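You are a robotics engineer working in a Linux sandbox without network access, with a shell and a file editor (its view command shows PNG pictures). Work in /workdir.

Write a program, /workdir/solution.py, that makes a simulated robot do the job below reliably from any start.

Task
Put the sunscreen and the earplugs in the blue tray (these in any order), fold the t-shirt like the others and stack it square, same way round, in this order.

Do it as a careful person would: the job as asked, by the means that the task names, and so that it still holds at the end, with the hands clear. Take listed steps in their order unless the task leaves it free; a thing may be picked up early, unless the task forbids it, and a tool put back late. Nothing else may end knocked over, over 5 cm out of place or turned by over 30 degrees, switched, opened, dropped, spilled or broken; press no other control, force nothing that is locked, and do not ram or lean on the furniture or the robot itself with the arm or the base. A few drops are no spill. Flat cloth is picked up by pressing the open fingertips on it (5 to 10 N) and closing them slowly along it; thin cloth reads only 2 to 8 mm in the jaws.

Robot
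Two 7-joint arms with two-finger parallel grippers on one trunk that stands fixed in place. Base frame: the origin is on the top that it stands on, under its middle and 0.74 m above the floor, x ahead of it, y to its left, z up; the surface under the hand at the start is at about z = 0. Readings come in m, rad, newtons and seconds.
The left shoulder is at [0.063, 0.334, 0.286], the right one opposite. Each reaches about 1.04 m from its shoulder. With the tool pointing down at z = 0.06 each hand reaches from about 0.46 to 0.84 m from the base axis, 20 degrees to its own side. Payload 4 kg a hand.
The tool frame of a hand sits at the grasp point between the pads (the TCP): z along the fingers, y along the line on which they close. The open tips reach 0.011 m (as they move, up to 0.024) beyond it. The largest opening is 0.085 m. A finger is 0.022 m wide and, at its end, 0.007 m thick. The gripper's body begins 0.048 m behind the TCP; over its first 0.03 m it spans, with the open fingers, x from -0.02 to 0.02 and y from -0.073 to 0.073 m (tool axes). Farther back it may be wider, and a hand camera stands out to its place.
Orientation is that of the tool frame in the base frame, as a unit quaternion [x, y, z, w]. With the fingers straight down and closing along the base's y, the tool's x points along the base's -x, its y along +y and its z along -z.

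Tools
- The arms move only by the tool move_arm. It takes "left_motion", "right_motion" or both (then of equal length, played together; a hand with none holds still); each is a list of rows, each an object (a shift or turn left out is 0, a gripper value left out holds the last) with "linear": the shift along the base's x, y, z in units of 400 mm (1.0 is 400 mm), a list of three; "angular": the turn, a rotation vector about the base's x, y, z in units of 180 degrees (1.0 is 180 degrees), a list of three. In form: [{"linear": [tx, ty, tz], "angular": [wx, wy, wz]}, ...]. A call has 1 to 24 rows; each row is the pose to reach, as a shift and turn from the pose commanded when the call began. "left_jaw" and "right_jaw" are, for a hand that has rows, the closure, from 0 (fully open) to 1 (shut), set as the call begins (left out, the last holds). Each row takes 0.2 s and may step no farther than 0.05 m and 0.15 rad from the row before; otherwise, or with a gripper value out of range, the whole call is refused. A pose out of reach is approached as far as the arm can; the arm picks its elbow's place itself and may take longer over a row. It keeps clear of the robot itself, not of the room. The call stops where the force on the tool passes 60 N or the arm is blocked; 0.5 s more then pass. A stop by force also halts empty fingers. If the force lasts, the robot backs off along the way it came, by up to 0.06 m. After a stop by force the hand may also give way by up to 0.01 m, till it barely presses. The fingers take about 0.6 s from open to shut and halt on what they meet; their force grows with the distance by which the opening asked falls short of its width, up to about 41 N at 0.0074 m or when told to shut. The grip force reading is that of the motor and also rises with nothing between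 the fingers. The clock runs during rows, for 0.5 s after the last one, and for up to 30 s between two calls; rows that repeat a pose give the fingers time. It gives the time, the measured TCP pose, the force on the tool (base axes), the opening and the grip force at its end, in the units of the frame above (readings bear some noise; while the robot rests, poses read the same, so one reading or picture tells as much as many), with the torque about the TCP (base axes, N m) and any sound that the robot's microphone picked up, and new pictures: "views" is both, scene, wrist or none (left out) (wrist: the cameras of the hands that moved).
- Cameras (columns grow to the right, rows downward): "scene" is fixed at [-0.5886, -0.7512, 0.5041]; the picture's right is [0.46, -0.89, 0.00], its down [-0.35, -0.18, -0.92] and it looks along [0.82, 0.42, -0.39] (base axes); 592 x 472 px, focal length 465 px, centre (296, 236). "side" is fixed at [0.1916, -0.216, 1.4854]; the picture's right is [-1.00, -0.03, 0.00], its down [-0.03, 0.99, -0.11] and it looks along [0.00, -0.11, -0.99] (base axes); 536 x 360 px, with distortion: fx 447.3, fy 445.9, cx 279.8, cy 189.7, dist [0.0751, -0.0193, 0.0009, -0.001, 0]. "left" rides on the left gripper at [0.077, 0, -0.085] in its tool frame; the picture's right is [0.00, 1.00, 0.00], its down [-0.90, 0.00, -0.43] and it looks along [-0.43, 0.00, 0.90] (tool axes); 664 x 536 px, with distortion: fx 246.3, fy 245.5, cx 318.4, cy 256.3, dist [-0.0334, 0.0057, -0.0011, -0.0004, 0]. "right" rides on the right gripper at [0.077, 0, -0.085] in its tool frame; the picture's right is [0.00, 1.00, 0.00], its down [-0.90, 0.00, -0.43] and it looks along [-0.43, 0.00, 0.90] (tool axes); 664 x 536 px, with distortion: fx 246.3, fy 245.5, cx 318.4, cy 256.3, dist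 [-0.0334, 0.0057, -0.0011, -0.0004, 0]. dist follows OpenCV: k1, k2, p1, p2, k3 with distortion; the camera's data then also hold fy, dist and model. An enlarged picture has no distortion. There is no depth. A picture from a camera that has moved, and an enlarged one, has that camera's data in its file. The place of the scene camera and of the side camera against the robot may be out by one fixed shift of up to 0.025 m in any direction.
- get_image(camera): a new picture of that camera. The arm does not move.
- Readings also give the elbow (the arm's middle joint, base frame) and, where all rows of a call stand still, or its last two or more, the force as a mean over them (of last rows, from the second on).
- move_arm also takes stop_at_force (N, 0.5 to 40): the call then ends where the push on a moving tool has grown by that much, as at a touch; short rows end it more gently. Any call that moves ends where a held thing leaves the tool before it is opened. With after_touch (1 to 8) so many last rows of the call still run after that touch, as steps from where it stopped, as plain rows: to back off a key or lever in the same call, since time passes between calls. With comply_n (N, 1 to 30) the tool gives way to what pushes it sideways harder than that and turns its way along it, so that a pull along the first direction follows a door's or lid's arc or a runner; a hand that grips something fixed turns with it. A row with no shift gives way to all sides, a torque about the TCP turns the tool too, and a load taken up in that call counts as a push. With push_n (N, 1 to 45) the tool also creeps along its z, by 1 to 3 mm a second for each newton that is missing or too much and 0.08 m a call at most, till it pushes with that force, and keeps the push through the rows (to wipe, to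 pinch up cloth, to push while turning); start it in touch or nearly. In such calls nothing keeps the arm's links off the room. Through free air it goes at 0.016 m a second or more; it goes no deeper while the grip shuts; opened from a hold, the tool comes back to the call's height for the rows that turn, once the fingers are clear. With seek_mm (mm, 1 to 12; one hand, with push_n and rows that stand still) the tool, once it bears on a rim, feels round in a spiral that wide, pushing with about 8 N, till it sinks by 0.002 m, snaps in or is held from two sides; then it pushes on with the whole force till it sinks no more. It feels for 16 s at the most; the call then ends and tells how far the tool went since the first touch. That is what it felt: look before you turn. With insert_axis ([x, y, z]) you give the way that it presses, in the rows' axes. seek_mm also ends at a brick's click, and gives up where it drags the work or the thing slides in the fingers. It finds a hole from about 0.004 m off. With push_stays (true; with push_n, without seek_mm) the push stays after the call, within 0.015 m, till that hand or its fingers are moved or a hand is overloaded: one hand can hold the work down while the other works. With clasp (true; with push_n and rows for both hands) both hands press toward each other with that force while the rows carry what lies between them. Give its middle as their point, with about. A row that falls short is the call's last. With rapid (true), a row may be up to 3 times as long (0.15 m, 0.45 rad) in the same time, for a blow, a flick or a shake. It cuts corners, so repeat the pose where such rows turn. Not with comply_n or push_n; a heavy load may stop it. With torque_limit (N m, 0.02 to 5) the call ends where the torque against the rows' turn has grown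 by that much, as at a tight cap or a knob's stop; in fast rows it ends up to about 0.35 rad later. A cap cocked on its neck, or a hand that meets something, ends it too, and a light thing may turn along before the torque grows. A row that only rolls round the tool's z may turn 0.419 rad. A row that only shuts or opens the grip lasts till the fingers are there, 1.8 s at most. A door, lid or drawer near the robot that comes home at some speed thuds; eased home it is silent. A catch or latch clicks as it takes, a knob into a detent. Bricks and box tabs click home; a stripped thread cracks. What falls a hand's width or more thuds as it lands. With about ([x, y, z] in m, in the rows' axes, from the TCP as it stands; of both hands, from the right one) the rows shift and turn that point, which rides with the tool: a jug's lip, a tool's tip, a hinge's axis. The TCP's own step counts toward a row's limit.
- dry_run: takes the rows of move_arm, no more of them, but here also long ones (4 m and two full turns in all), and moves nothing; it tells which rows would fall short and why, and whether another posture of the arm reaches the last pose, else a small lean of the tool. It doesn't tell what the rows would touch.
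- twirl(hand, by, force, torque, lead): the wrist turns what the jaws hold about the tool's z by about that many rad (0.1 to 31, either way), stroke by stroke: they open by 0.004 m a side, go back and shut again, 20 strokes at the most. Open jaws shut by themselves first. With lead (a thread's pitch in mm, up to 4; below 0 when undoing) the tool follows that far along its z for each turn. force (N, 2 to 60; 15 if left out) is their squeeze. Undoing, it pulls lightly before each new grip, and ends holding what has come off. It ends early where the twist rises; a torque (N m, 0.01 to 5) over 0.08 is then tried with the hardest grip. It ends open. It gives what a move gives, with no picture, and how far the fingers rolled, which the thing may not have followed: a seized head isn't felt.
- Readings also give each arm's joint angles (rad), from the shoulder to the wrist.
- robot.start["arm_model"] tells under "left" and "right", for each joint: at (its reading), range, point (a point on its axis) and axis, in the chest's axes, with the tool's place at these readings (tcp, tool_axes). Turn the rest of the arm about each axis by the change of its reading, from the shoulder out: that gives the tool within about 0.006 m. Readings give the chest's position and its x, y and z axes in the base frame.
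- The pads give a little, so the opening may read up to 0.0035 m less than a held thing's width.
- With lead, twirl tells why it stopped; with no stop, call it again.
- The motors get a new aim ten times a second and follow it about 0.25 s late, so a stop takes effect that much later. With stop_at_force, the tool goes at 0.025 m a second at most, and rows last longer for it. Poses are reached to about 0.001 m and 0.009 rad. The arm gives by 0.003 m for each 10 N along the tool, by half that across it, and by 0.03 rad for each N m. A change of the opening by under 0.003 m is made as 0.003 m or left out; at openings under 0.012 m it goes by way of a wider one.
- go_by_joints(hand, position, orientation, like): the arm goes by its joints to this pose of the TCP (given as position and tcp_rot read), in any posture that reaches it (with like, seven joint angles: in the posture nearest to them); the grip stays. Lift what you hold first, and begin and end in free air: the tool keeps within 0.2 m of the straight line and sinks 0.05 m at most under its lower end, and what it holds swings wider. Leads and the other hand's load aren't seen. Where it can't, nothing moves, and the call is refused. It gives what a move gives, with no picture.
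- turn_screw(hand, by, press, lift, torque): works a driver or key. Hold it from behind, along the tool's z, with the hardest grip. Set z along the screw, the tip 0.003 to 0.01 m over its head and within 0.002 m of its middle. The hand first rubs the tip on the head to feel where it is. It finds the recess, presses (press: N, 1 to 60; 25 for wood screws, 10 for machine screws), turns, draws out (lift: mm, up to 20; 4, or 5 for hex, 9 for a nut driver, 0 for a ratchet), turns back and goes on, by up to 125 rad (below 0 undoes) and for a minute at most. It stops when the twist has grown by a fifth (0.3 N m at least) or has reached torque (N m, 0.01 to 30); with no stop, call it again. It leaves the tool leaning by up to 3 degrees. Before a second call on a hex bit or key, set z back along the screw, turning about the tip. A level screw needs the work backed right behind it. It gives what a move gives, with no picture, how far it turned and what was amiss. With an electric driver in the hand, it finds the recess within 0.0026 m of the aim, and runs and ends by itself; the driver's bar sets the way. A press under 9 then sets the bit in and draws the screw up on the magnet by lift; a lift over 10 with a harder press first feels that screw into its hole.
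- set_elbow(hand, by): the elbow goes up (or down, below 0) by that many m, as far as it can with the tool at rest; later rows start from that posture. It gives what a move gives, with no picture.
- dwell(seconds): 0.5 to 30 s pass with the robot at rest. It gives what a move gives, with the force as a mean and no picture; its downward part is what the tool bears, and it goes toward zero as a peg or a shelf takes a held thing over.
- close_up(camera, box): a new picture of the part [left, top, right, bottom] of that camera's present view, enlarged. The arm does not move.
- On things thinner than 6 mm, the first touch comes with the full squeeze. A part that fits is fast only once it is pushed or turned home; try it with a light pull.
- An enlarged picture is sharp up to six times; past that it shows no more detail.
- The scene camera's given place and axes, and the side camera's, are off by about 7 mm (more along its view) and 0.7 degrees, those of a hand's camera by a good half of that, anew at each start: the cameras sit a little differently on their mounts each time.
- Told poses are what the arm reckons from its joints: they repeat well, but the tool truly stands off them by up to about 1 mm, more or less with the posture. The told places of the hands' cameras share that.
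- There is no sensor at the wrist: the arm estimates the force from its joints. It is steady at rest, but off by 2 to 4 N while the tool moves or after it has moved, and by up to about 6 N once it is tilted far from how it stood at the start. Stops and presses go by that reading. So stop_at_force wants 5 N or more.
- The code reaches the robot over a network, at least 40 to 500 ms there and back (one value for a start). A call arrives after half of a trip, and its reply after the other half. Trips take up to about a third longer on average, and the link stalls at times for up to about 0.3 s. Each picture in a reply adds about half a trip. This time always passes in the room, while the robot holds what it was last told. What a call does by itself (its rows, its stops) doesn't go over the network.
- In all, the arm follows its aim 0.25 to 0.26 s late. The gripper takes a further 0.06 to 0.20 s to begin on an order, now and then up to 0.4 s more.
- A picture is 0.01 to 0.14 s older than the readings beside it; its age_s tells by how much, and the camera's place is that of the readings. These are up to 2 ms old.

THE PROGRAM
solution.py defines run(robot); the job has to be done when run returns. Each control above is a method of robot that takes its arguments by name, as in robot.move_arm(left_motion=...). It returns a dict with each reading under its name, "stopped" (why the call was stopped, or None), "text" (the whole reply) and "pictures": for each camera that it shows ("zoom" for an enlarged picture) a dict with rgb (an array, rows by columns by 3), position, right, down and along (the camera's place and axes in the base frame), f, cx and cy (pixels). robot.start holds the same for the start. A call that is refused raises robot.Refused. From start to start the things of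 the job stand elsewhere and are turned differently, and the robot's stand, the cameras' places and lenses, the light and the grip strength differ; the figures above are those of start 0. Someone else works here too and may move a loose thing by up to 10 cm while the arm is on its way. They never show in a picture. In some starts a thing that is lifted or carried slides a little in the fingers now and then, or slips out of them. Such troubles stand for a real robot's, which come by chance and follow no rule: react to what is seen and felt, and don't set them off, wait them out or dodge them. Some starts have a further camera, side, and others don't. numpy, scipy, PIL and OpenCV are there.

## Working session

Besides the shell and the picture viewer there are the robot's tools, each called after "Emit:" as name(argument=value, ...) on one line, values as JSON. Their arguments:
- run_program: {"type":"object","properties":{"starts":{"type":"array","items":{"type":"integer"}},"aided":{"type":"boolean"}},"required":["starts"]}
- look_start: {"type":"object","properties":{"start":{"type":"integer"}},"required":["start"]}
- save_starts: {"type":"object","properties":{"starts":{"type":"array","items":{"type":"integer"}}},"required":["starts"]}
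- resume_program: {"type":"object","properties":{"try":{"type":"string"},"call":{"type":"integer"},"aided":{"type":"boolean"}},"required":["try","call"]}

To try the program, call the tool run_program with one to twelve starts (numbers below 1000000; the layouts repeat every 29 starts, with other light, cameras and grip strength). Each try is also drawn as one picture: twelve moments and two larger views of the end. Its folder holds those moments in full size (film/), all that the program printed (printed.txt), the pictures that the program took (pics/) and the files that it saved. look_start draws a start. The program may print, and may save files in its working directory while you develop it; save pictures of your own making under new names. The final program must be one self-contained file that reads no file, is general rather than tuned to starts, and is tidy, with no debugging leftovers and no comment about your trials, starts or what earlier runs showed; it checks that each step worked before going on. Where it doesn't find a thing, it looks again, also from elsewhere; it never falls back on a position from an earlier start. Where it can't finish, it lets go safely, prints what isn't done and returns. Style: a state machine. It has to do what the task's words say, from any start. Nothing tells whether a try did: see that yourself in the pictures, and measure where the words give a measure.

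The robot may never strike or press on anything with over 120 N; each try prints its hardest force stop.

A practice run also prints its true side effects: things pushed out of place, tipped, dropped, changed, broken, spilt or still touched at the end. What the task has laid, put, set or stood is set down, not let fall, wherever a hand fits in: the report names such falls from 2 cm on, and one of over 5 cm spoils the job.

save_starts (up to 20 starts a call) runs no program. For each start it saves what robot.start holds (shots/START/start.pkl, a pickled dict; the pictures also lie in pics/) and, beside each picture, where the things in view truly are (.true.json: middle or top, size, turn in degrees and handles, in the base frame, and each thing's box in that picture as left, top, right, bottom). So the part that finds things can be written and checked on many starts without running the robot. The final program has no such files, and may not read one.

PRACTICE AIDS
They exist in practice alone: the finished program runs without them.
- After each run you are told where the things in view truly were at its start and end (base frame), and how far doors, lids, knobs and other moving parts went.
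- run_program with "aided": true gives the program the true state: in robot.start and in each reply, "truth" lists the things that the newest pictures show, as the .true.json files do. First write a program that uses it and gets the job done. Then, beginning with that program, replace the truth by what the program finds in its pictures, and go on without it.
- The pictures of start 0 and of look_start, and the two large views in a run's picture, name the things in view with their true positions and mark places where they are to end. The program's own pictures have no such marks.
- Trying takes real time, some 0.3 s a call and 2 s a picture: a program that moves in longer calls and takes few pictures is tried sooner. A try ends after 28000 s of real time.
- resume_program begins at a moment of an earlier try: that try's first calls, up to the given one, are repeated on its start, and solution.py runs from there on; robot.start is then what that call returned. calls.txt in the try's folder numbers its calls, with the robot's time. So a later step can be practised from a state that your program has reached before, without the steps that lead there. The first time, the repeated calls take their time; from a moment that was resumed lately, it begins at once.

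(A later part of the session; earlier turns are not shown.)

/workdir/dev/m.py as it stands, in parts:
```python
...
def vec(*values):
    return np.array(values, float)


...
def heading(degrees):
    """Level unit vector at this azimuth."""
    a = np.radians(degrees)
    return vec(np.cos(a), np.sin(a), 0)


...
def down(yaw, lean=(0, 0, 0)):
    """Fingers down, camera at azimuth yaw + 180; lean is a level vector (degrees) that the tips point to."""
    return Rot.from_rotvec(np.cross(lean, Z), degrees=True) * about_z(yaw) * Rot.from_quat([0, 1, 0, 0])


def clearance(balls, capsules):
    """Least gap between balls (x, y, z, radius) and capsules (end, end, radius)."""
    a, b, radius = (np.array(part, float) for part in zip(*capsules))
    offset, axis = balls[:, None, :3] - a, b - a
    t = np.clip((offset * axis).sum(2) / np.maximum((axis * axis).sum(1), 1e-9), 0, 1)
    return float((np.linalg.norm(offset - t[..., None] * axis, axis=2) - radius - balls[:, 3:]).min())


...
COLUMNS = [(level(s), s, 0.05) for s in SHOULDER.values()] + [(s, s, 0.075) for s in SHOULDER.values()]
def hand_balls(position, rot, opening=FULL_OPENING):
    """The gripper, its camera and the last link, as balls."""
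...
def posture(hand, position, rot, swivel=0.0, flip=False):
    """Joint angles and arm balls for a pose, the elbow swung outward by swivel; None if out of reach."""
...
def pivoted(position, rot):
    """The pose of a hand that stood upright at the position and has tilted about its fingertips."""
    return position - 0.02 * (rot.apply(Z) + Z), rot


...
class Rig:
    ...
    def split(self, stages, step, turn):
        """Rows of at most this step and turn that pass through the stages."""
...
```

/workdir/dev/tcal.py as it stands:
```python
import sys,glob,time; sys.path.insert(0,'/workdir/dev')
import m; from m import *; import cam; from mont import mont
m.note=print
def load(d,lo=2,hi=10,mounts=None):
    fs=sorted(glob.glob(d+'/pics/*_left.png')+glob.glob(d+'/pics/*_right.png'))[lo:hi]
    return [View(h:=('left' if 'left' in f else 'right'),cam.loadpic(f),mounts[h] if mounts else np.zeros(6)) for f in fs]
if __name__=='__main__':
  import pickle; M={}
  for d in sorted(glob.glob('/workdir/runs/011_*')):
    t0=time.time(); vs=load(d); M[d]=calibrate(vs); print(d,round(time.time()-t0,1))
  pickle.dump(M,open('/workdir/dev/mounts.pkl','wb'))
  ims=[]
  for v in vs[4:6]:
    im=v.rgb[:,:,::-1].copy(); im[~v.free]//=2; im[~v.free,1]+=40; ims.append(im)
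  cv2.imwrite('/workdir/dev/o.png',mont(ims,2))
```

```bash
cd /workdir/dev; python tq.py 030 4 0.0012
```

```text
754 shL [-152, 150, 38] shR [-153, -127, 48] fL [182, 134, 61] fR [180, -145, 60] top 0.083 neck [-166.   -1.] 
757 shL [-152, 152, 35] shR [-145, -132, 42] fL [189, 134, 58] fR [180, -131, 58] top 0.08 neck [-169.   -5.] 
758 shL [-147, 159, 32] shR [-151, -130, 56] fL [203, 129, 61] fR [170, -140, 59] top 0.079 neck [-171.    2.] 
761 shL [-133, 150, 38] shR [-147, -131, 58] fL [181, 129, 74] fR [175, -144, 60] top 0.085 neck [-156.   19.] 
763 shL [-139, 156, 40] shR [-148, -138, 56] fL [184, 126, 58] fR [189, -141, 65] top 0.08 neck [-165.   -9.] 
766 shL [-158, 145, 49] shR [-148, -130, 59] fL [184, 145, 56] fR [184, -122, 53] top 0.084 neck [-164.   -1.] 
768 shL [-160, 151, 44] shR [-152, -141, 51] fL [178, 137, 52] fR [170, -135, 53] top 0.083 neck [-170.    2.] 
770 shL [-156, 141, 55] shR [-152, -133, 58] fL [187, 118, 63] fR [179, -130, 66] top 0.079 neck [-164.  -15.] 
771 shL [-150, 155, 42] shR [-155, -136, 58] fL [185, 137, 52] fR [174, -135, 59] top 0.077 neck [-168.    0.] 
774 shL [-148, 154, 35] shR [-148, -147, 48] fL [179, 149, 65] fR [183, -118, 51] top 0.08 neck [-169.   -4.] 
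779 shL [-151, 152, 45] shR [-133, -146, 50] fL [174, 139, 49] fR [189, -130, 57] top 0.084 neck [-160.   31.] 
781 shL [-154, 147, 46] shR [-141, -136, 53] fL [188, 143, 51] fR [181, -124, 57] top 0.08 neck [-167.   12.] 
```

View /workdir/dev/o.png

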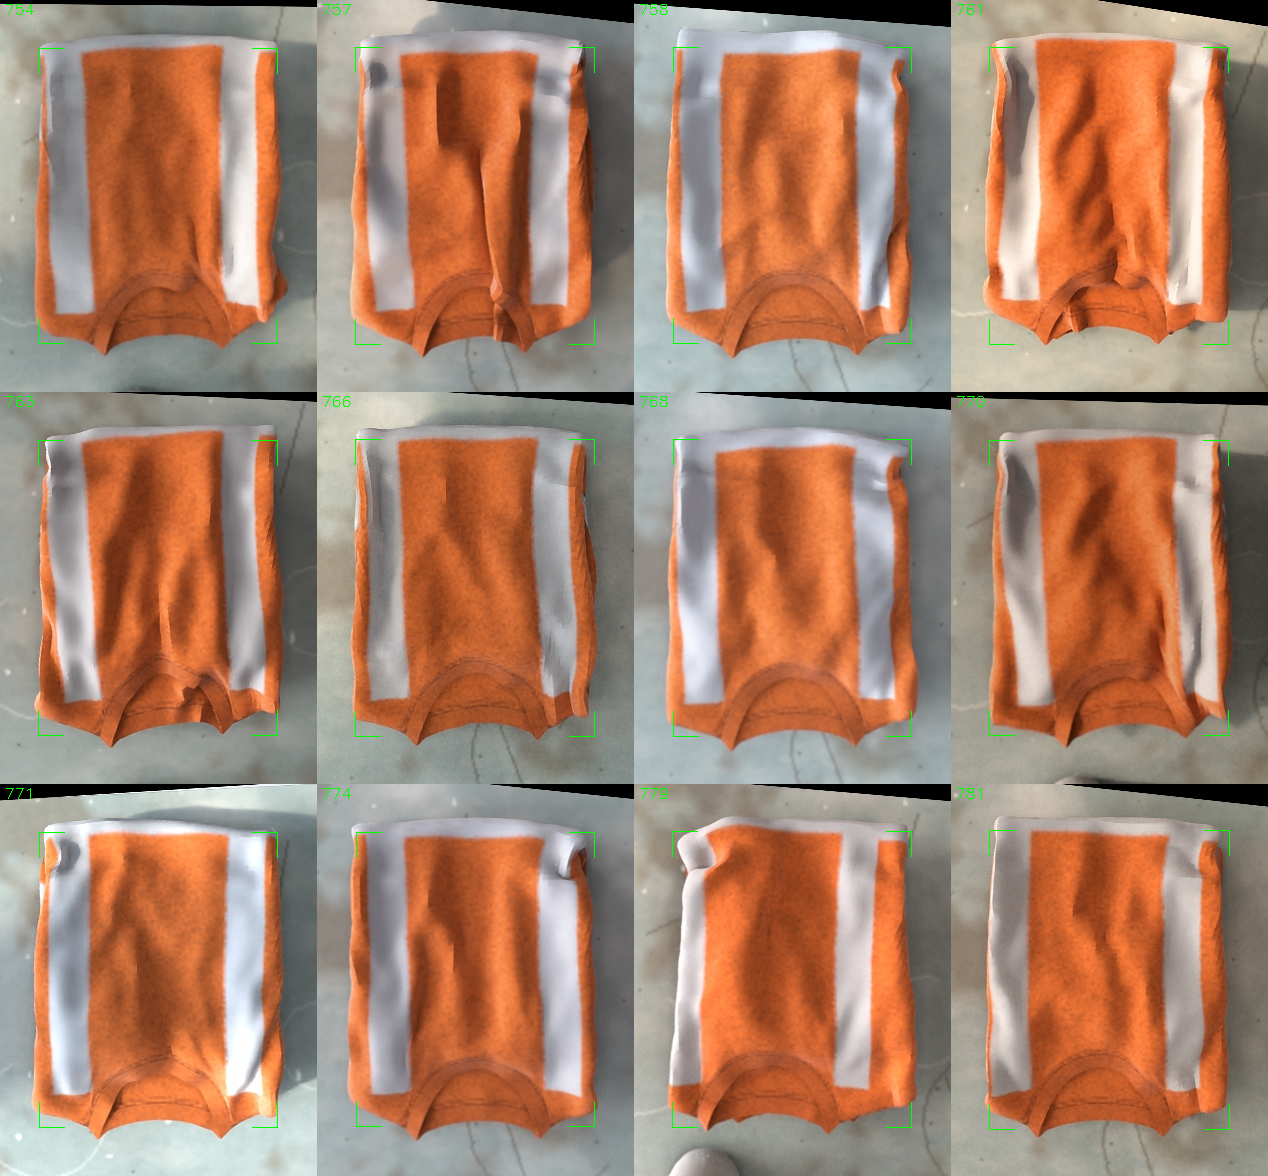

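```bash
cd /workdir/dev; python sp.py 030 6 0.0018; grep -B1 -A32 "  hem " ../runs/030_start779/log.txt | cut -c1-210
```

```text
[104 t=188.1 w=323] | l [0.497, -0.161, 0.419] F[0.2, 1.3, 0.4] o85.2 g0 | r [0.5, -0.515, 0.421] F[0.0, -1.6, 1.0] o85.2 g0 
      hem [0.5854, -0.4931, 0.0] shoulder [0.2102, -0.4307, 0.0]
      {'right': (182.66863646986525, array([-0., -0.,  0.])), 'left': (228.66863646986525, array([-13.20825617, -15.01805476,   0.        ]))}
[107 t=192.7 w=333] | l [0.497, -0.161, 0.419] F[0.2, 1.3, 0.3] o85.2 g0 | r [0.25, -0.78, 0.351] F[0.8, -0.9, 1.9] o85.2 g0 
[108 t=195.5 w=337] | l [0.213, -0.424, 0.198] F[0.3, 0.8, 0.2] o85.2 g0 | r [0.25, -0.78, 0.35] F[0.6, -0.6, 1.8] o85.2 g0 
[109 t=196.7 w=339] | l [0.216, -0.426, 0.101] F[-0.3, 0.9, 0.2] o52.4 g0 | r [0.25, -0.78, 0.35] F[0.3, -0.7, 2.0] o85.2 g0 
[110 t=197.7 w=345] | l [0.214, -0.424, 0.027] F[-0.7, 1.2, 1.3] o52.4 g0 | r [0.25, -0.78, 0.35] F[0.3, -0.7, 2.0] o85.2 g0 
[111 t=199.1 w=368] | l [0.213, -0.427, 0.025] F[0.8, 1.5, 5.5] o52.4 g1 | r [0.25, -0.78, 0.35] F[0.3, -0.7, 1.9] o85.2 g0 
[112 t=200.5 w=388] | l [0.213, -0.427, 0.025] F[0.8, 1.6, 6.5] o52.8 g2 | r [0.25, -0.78, 0.35] F[0.3, -0.7, 2.0] o85.2 g0 
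[113 t=203.1 w=443] | l [0.212, -0.428, 0.028] F[-2.0, 0.4, 7.7] o3.6 g31 | r [0.25, -0.78, 0.35] F[0.3, -0.8, 2.0] o85.2 g0 
[114 t=204.3 w=471] | l [0.234, -0.364, 0.061] F[-0.9, 0.8, -0.7] o3.6 g31 | r [0.25, -0.78, 0.35] F[0.4, -0.8, 1.9] o85.2 g0 
[115 t=207.6 w=527] | l [0.234, -0.364, 0.061] F[-0.6, 0.9, -0.5] o3.6 g31 | r [0.584, -0.495, 0.241] F[0.7, -1.5, 2.0] o85.2 g0 
[116 t=209.6 w=554] | l [0.234, -0.364, 0.061] F[-0.5, 0.8, -0.4] o3.6 g31 | r [0.586, -0.492, 0.1] F[-1.0, 0.1, 1.5] o52.4 g0 
[117 t=210.6 w=568] | l [0.234, -0.364, 0.061] F[-0.5, 0.8, -0.4] o3.6 g31 | r [0.586, -0.493, 0.031] F[-0.8, -1.4, 0.6] o52.4 g0 
[118 t=212.0 w=587] | l [0.234, -0.364, 0.061] F[-0.5, 0.8, -0.4] o3.6 g31 | r [0.586, -0.493, 0.023] F[-0.8, -1.7, 3.9] o52.4 g0 
[119 t=213.4 w=607] | l [0.234, -0.364, 0.061] F[-0.5, 0.9, -0.4] o3.6 g31 | r [0.586, -0.493, 0.023] F[-0.9, -2.0, 5.3] o52.4 g0 
[120 t=215.6 w=645] | l [0.234, -0.364, 0.061] F[-0.5, 0.9, -0.5] o3.6 g31 | r [0.587, -0.493, 0.026] F[-1.3, -0.5, 5.4] o3.6 g30 
[121 t=219.6 w=734] | l [0.365, 0.012, 0.539] F[0.5, -2.1, -1.4] o3.6 g31 | r [0.363, -0.605, 0.536] F[-1.4, 2.1, -0.3] o3.6 g31 
[122 t=223.3 w=802] | l [0.612, 0.019, 0.304] F[-2.1, -4.4, 0.0] o3.6 g30 | r [0.613, -0.613, 0.302] F[-0.4, 2.8, 2.0] o3.6 g31 
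[123 t=227.5 w=903] | l [0.323, 0.021, 0.032] F[1.0, -6.1, 1.0] o3.6 g30 | r [0.319, -0.614, 0.032] F[1.2, 3.6, 4.1] o3.6 g31 
[124 t=230.0 w=948] | l [0.324, 0.021, 0.031] F[0.1, 0.8, -1.0] o53.2 g0 | r [0.32, -0.614, 0.032] F[0.3, -1.0, 1.5] o52.8 g0 
[125 t=231.3 w=965] | l [0.322, 0.024, 0.129] F[-0.1, 2.0, -1.7] o53.2 g0 | r [0.32, -0.616, 0.13] F[0.3, -1.6, 2.2] o52.8 g0 
      STATE check_strip
[126 t=233.8 w=969] | l [0.425, -0.096, 0.421] F[-0.2, -0.4, -1.2] o85.2 g0 | r [0.425, -0.497, 0.42] F[0.4, -2.0, 1.6] o85.2 g0 
      strip Box(centre=array([ 0.43000001, -0.28999999,  0.        ]), yaw=-90.0, length=0.6900000233650208, width=0.2899999876022339, top=0.0) edges 0.028 -0.001 tips [-0.343, 0.017]
      slices [(-32, 12, 260), (-31, 0, 284), (-30, 0, 288), (-29, 1, 286), (-28, -19, 242), (-27, -17, 238), (-26, -17, 238), (-25, -16, 236), (-24, -16, 236), (-23, -15, 234), (-22, -14, 236), (-21, -14, 236),
      STATE fetch_pile
[129 t=236.8 w=977] | l [0.326, 0.144, 0.419] F[1.2, 0.4, 0.1] o85.2 g0 | r [0.425, -0.497, 0.419] F[0.3, -2.1, 1.6] o85.2 g0 
[131 t=239.4 w=982] | l [0.307, 0.342, 0.421] F[-1.0, 0.8, -0.1] o85.2 g0 | r [0.425, -0.497, 0.419] F[0.2, -2.0, 1.6] o85.2 g0 
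[133 t=240.8 w=985] | l [0.316, 0.242, 0.42] F[-0.3, 0.3, 0.4] o85.2 g0 | r [0.425, -0.497, 0.419] F[0.3, -2.1, 1.5] o85.2 g0 
      pile Box(centre=array([0.34399998, 0.23700002, 0.        ]), yaw=5.194438934326172, length=0.3552704710960388, width=0.2864633162021637, top=np.float64(0.036))
      STATE stack
[135 t=244.7 w=993] | l [0.398, -0.098, 0.42] F[-0.1, 3.2, 0.6] o85.2 g0 | r [0.425, -0.497, 0.419] F[0.2, -2.0, 1.6] o85.2 g0 
[136 t=246.5 w=995] | l [0.399, -0.097, 0.42] F[0.0, 3.0, 0.6] o85.2 g0 | r [0.399, -0.497, 0.42] F[-0.4, -0.3, 1.7] o85.2 g0 
```

View /workdir/dev/o.png

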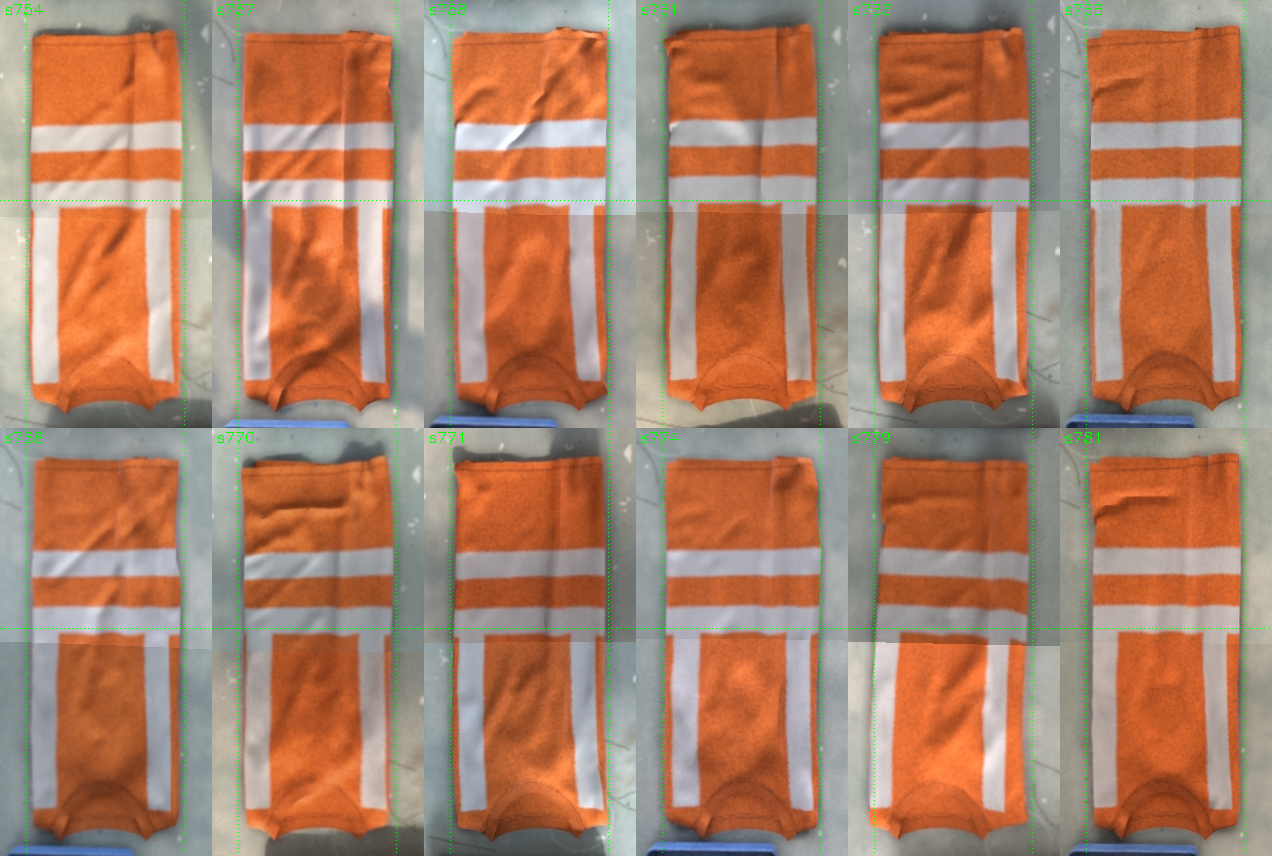

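```bash
cd /workdir/dev; python - <<'E'
import glob,re,numpy as np
rows=[]
for run in ('020','021','024','025','029','030'):
    R=[]
    for d in sorted(glob.glob(f'/workdir/runs/{run}_start*')):
        log=open(d+'/log.txt').read()
        b=re.search(r'strip Box\(centre=array\((\[[^\]]*\])\), yaw=([-\d.]+), length=([\d.]+).*edges ([-\d.]+) ([-\d.]+) tips (.*)',log)
        h=re.search(r"\{'(\w+)': \(([\d.]+), .*'(\w+)': \(([\d.]+),",log)
        if not b or not eval(b[6]): continue
        t=eval(b[6]); off=1000*(t[1]-float(b[5])-float(b[4])*t[0])
        L=[l for l in log[:log.index('STATE check_strip')].split('\n') if l.startswith('[')][-3]
        F=[eval(x) for x in re.findall(r'F(\[[^\]]*\])',L)]
        R.append((int(d[-3:]),h[1]=='right',float(h[4])-float(h[2]),off,(F[1][1]-F[0][1])/2))
    R=np.array(R,float); base=np.median(R[:,3]); R[:,3]-=base; rows+=R.tolist()
rows=np.array(rows)
for name,s in (('A',rows[:,1]==0),('B small',(rows[:,1]==1)&(rows[:,2]<20)),('B large',(rows[:,1]==1)&(rows[:,2]>=20))):
    print(name,s.sum(),np.round(rows[s,2:].mean(0),1),np.round(rows[s,2:].std(0),1))
s=(rows[:,1]==1)&(rows[:,2]>=20); print(np.round(rows[s][:,[0,2,3,4]],1).tolist())
E
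```

```text
A 42 [10.   1.   2.6] [0.  4.6 0.9]
B small 14 [10.   0.7  3. ] [0.  6.7 1. ]
B large 16 [34.   0.6  4. ] [5.1 8.  1.1]
[[589.0, 34.0, -0.1, 3.8], [605.0, 38.0, -2.6, 3.2], [609.0, 30.0, -5.0, 3.4], [625.0, 30.0, 4.3, 4.8], [634.0, 38.0, -7.8, 6.3], [676.0, 34.0, 0.7, 4.2], [683.0, 30.0, -2.2, 4.5], [725.0, 34.0, 2.7, 3.6], [734.0, 34.0, -3.1, 3.6], [741.0, 30.0, -1.9, 3.0], [750.0, 38.0, -0.5, 4.1], [754.0, 34.0, -1.1, 3.0], [763.0, 38.0, 2.7, 5.4], [770.0, 34.0, 1.0, 1.5], [771.0, 22.0, -7.1, 4.1], [779.0, 46.0, 29.0, 4.8]]
```

```bash
cd /workdir/dev; python - <<'E'
from m import *
for p,y0 in ((vec(0.2102,-0.4307,0.025),192.7),(vec(0.2102,-0.4287,0.025),192.7),(vec(0.245,-0.395,0.025),193),(vec(0.247,-0.38,0.025),190)):
    out=[]
    for turn in range(8,44,4):
        for lean in range(0,45,2):
            pose=pivoted(p,down(y0+turn,lean*heading(y0+turn)))
            if posture('left',*pose) and clearance(hand_balls(*pose),COLUMNS)>0.06: out.append((turn,lean)); break
        else: out.append((turn,None))
    print(p[:2],out)
E
```

```text
[ 0.2102 -0.4307] [(8, None), (12, None), (16, None), (20, None), (24, 36), (28, 28), (32, 24), (36, 20), (40, 24)]
[ 0.2102 -0.4287] [(8, None), (12, None), (16, None), (20, None), (24, 34), (28, 26), (32, 22), (36, 20), (40, 26)]
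[ 0.245 -0.395] [(8, None), (12, None), (16, None), (20, 28), (24, 20), (28, 16), (32, 14), (36, 12), (40, 12)]
[ 0.247 -0.38 ] [(8, None), (12, None), (16, None), (20, 18), (24, 14), (28, 10), (32, 10), (36, 8), (40, 8)]
```

```bash
cd /workdir/dev; ls; wc -l src/*.py; cat src/c_plan.py
```

```text
__pycache__
build.py
cam.py
dbg.py
fin.py
lib0.py
lock_A_0
lock_A_1
lock_A_2
lock_A_3
lock_A_4
lock_A_5
lock_B_0
lock_B_1
lock_B_2
lock_B_3
lock_B_4
lock_B_5
m.py
m_left_a.png
m_left_b.png
m_right_a.png
m_right_b.png
m_scene_a.png
m_scene_b.png
m_side_a.png
m_side_b.png
mk2.py
mm.py
mock.py
mont.py
mounts.pkl
o.png
o1.png
o2.png
pat.json
sp.py
src
src_019
src_020
src_021
src_022
src_024
st.py
stats.py
sub.py
t1.py
tb.py
tc.py
tcal.py
tcar.py
tdet.py
tdet2.py
tg.py
tit.py
tl.py
tm.py
to.py
top.py
tp.py
tq.py
trel.py
ts.py
tsee.py
tsun.py
tw.py
ty.py
tz.py
v.py
var.py
vt.py
vv.py
  242 src/a_base.py
  437 src/b_see.py
  103 src/c_plan.py
  487 src/d_job.py
   58 src/t_items.py
   22 src/t_pat.py
 1349 total


# ---------------------------------------------------------------- planning a grasp and a place

HOVER = 0.21


def approach(point, rot):
    """The poses that lead to a grip or a release: hovering, just short of it, and there."""
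    short = point - 0.085 * rot.apply(Z)
    return [(level(short, max(short[2], HOVER)), rot), (short, rot), (point, rot)]


def hand_room(poses, obstacles, opening):
    balls = np.concatenate([hand_balls(p, rot, opening) for p, rot in poses])
    return min(clearance(balls, obstacles), (balls[:, 2] - balls[:, 3]).min() + 0.012)


def clear_posture(hand, poses, obstacles):
    """Joint angles for the first pose, in a posture that suits all the poses; None if there is none."""
    for flip, swivel in itertools.product((False, True), (0, 20, -20, 40, -40, 60, -60)):
        postures = [posture(hand, p, rot, swivel, flip) for p, rot in poses]
        if any(p is None for p in postures):
            return None
        joints = np.array([p[0] for p in postures])
        if ((np.abs(joints) < JOINT_LIMITS - (0.2, 0.2, 0.2, 0.03, 0.25, 0.12, 0.25)).all()
                and np.ptp(joints[:, 4], axis=0) < 1.5
                and clearance(np.concatenate([p[1] for p in postures]), obstacles) > 0.02):
            return joints[0]
    return None


def grasps(hand, item, obstacles):
    """Ways for this hand to take the item with level jaws, best first: (cost, poses, joints)."""
    towards = range(0, 360, 15) if item.stands() else (azimuth(item.axis), azimuth(-item.axis))
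    found = []
    for lean, toward, turn in itertools.product((0, 15, 30, 42, 54), towards, (180, 0)):
        if lean == 0 and turn == 0:
            continue
        poses = approach(item.grip_point(), down(toward + turn, lean * heading(toward)))
        room = hand_room(poses, obstacles, FULL_OPENING)
        joints = clear_posture(hand, poses, obstacles) if room > 0.008 else None
        if joints is not None:
            strain = 4 * abs(joints[2]) + 4 * abs(joints[4]) + 3 * abs(joints[6])
            found.append((0.5 * lean + strain + 1200 * max(0.035 - room, 0), poses, joints))
    return sorted(found, key=lambda way: way[0])


def places(hand, item, grip, tray, wish, obstacles):
    """Ways to set the item down in the tray as it lay, best first: (cost, turn, poses, joints)."""
    point, rot = grip
    height = point[2] - item.centre[2] + item.height() + 0.004
    swing = azimuth(tray.centre - SHOULDER[hand]) - azimuth(point - WRIST * rot.apply(Z) - SHOULDER[hand])
    found = []
    for along, across, turn in itertools.product((-0.055, -0.03, 0.03, 0.055), (-0.025, 0, 0.025), range(-165, 166, 15)):
        spot = tray.point(along, across, height)
        a, b, radius = item.capsule()
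        ends = about_z(turn).apply([a - point, (a + b) / 2 - point, b - point]) + spot
        if (min(tray.room(end) for end in ends) < radius + 0.014
                or clearance(np.c_[ends, [radius] * 3], obstacles) < 0.015):
            continue
        poses = [(level(spot, HOVER), about_z(turn) * rot)] + approach(spot, about_z(turn) * rot)[1:]
        room = hand_room(poses, obstacles + tray.rim(), 2 * item.kind.radius + 0.018)
        joints = clear_posture(hand, poses, obstacles) if room > 0.006 else None
        if joints is not None:
            strain = 0.1 * abs(turn - wrap(swing)) + 4 * abs(joints[4]) + 3 * abs(joints[6])
            found.append((300 * norm(level(spot - wish)) + strain + 1500 * max(0.022 - room, 0), turn, poses, joints))
    return sorted(found, key=lambda way: way[0])


def carries(hand, item, grip, place, turn, obstacles, tray, cloth):
    """Low paths from the grip to just above the place, the item staying as it lay; those beside the cloth first."""
    (start, rot), goal, base = grip, place[0], level(SHOULDER[hand])
    a, b, radius = item.capsule()
    first, last = level(start) - base, level(goal) - base
    found = []
    for lift, bulge in itertools.product((0.045, 0.06, 0.09, 0.14), (-0.16, -0.12, -0.08, -0.04, 0.0, 0.08, 0.16)):
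        poses, over_cloth = [], 0
        for k in np.linspace(0, 1, 13):
            distance = norm(first) + (norm(last) - norm(first)) * k + bulge * np.sin(np.pi * k)
            point = base + distance * heading(azimuth(first) + wrap(azimuth(last) - azimuth(first)) * k)
            by_cloth = (np.linalg.norm(cloth - point, axis=1) < 0.06).any()
            over_cloth += by_cloth
            height = max(lift, 0.06 * by_cloth, (tray.top + item.slack()) * (tray.room(point) > -0.1))
            poses.append((level(point, start[2] + height), about_z(turn * k) * rot))
        load = np.concatenate([np.c_[(r * rot.inv()).apply([a - start, b - start]) + p, [radius] * 2] for p, r in poses])
        if (clearance(load, obstacles) > 0.008 and hand_room(poses, obstacles, 2 * item.kind.radius) > 0.008
                and all(posture(hand, *pose) for pose in poses)):
            tight = clearance(load - (0, 0, item.slack(), 0), obstacles) < 0
            found.append((0.5 * over_cloth + 1.5 * tight + 30 * lift + 5 * abs(bulge), poses))
    return [[{hand: pose} for pose in poses] for _, poses in sorted(found, key=lambda way: way[0])]


def level_pinch(hand, point, yaw, turning_cost):
    """The yaw and lean, as near to this yaw and to upright as the reach allows, that keep both fingertips level."""
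    point = level(point, 0.025)
    ways = itertools.product(range(-60, 61, 4), range(-32, 33, 2))
    for turn, lean in sorted(ways, key=lambda way: turning_cost * abs(way[0]) + abs(way[1])):
        hold = yaw + turn, lean * heading(yaw + turn)
        pose = pivoted(point, down(*hold))
        if posture(hand, *pose) and clearance(hand_balls(*pose), COLUMNS) > 0.06:
            return hold
    raise Hopeless('the cloth lies out of reach')
```

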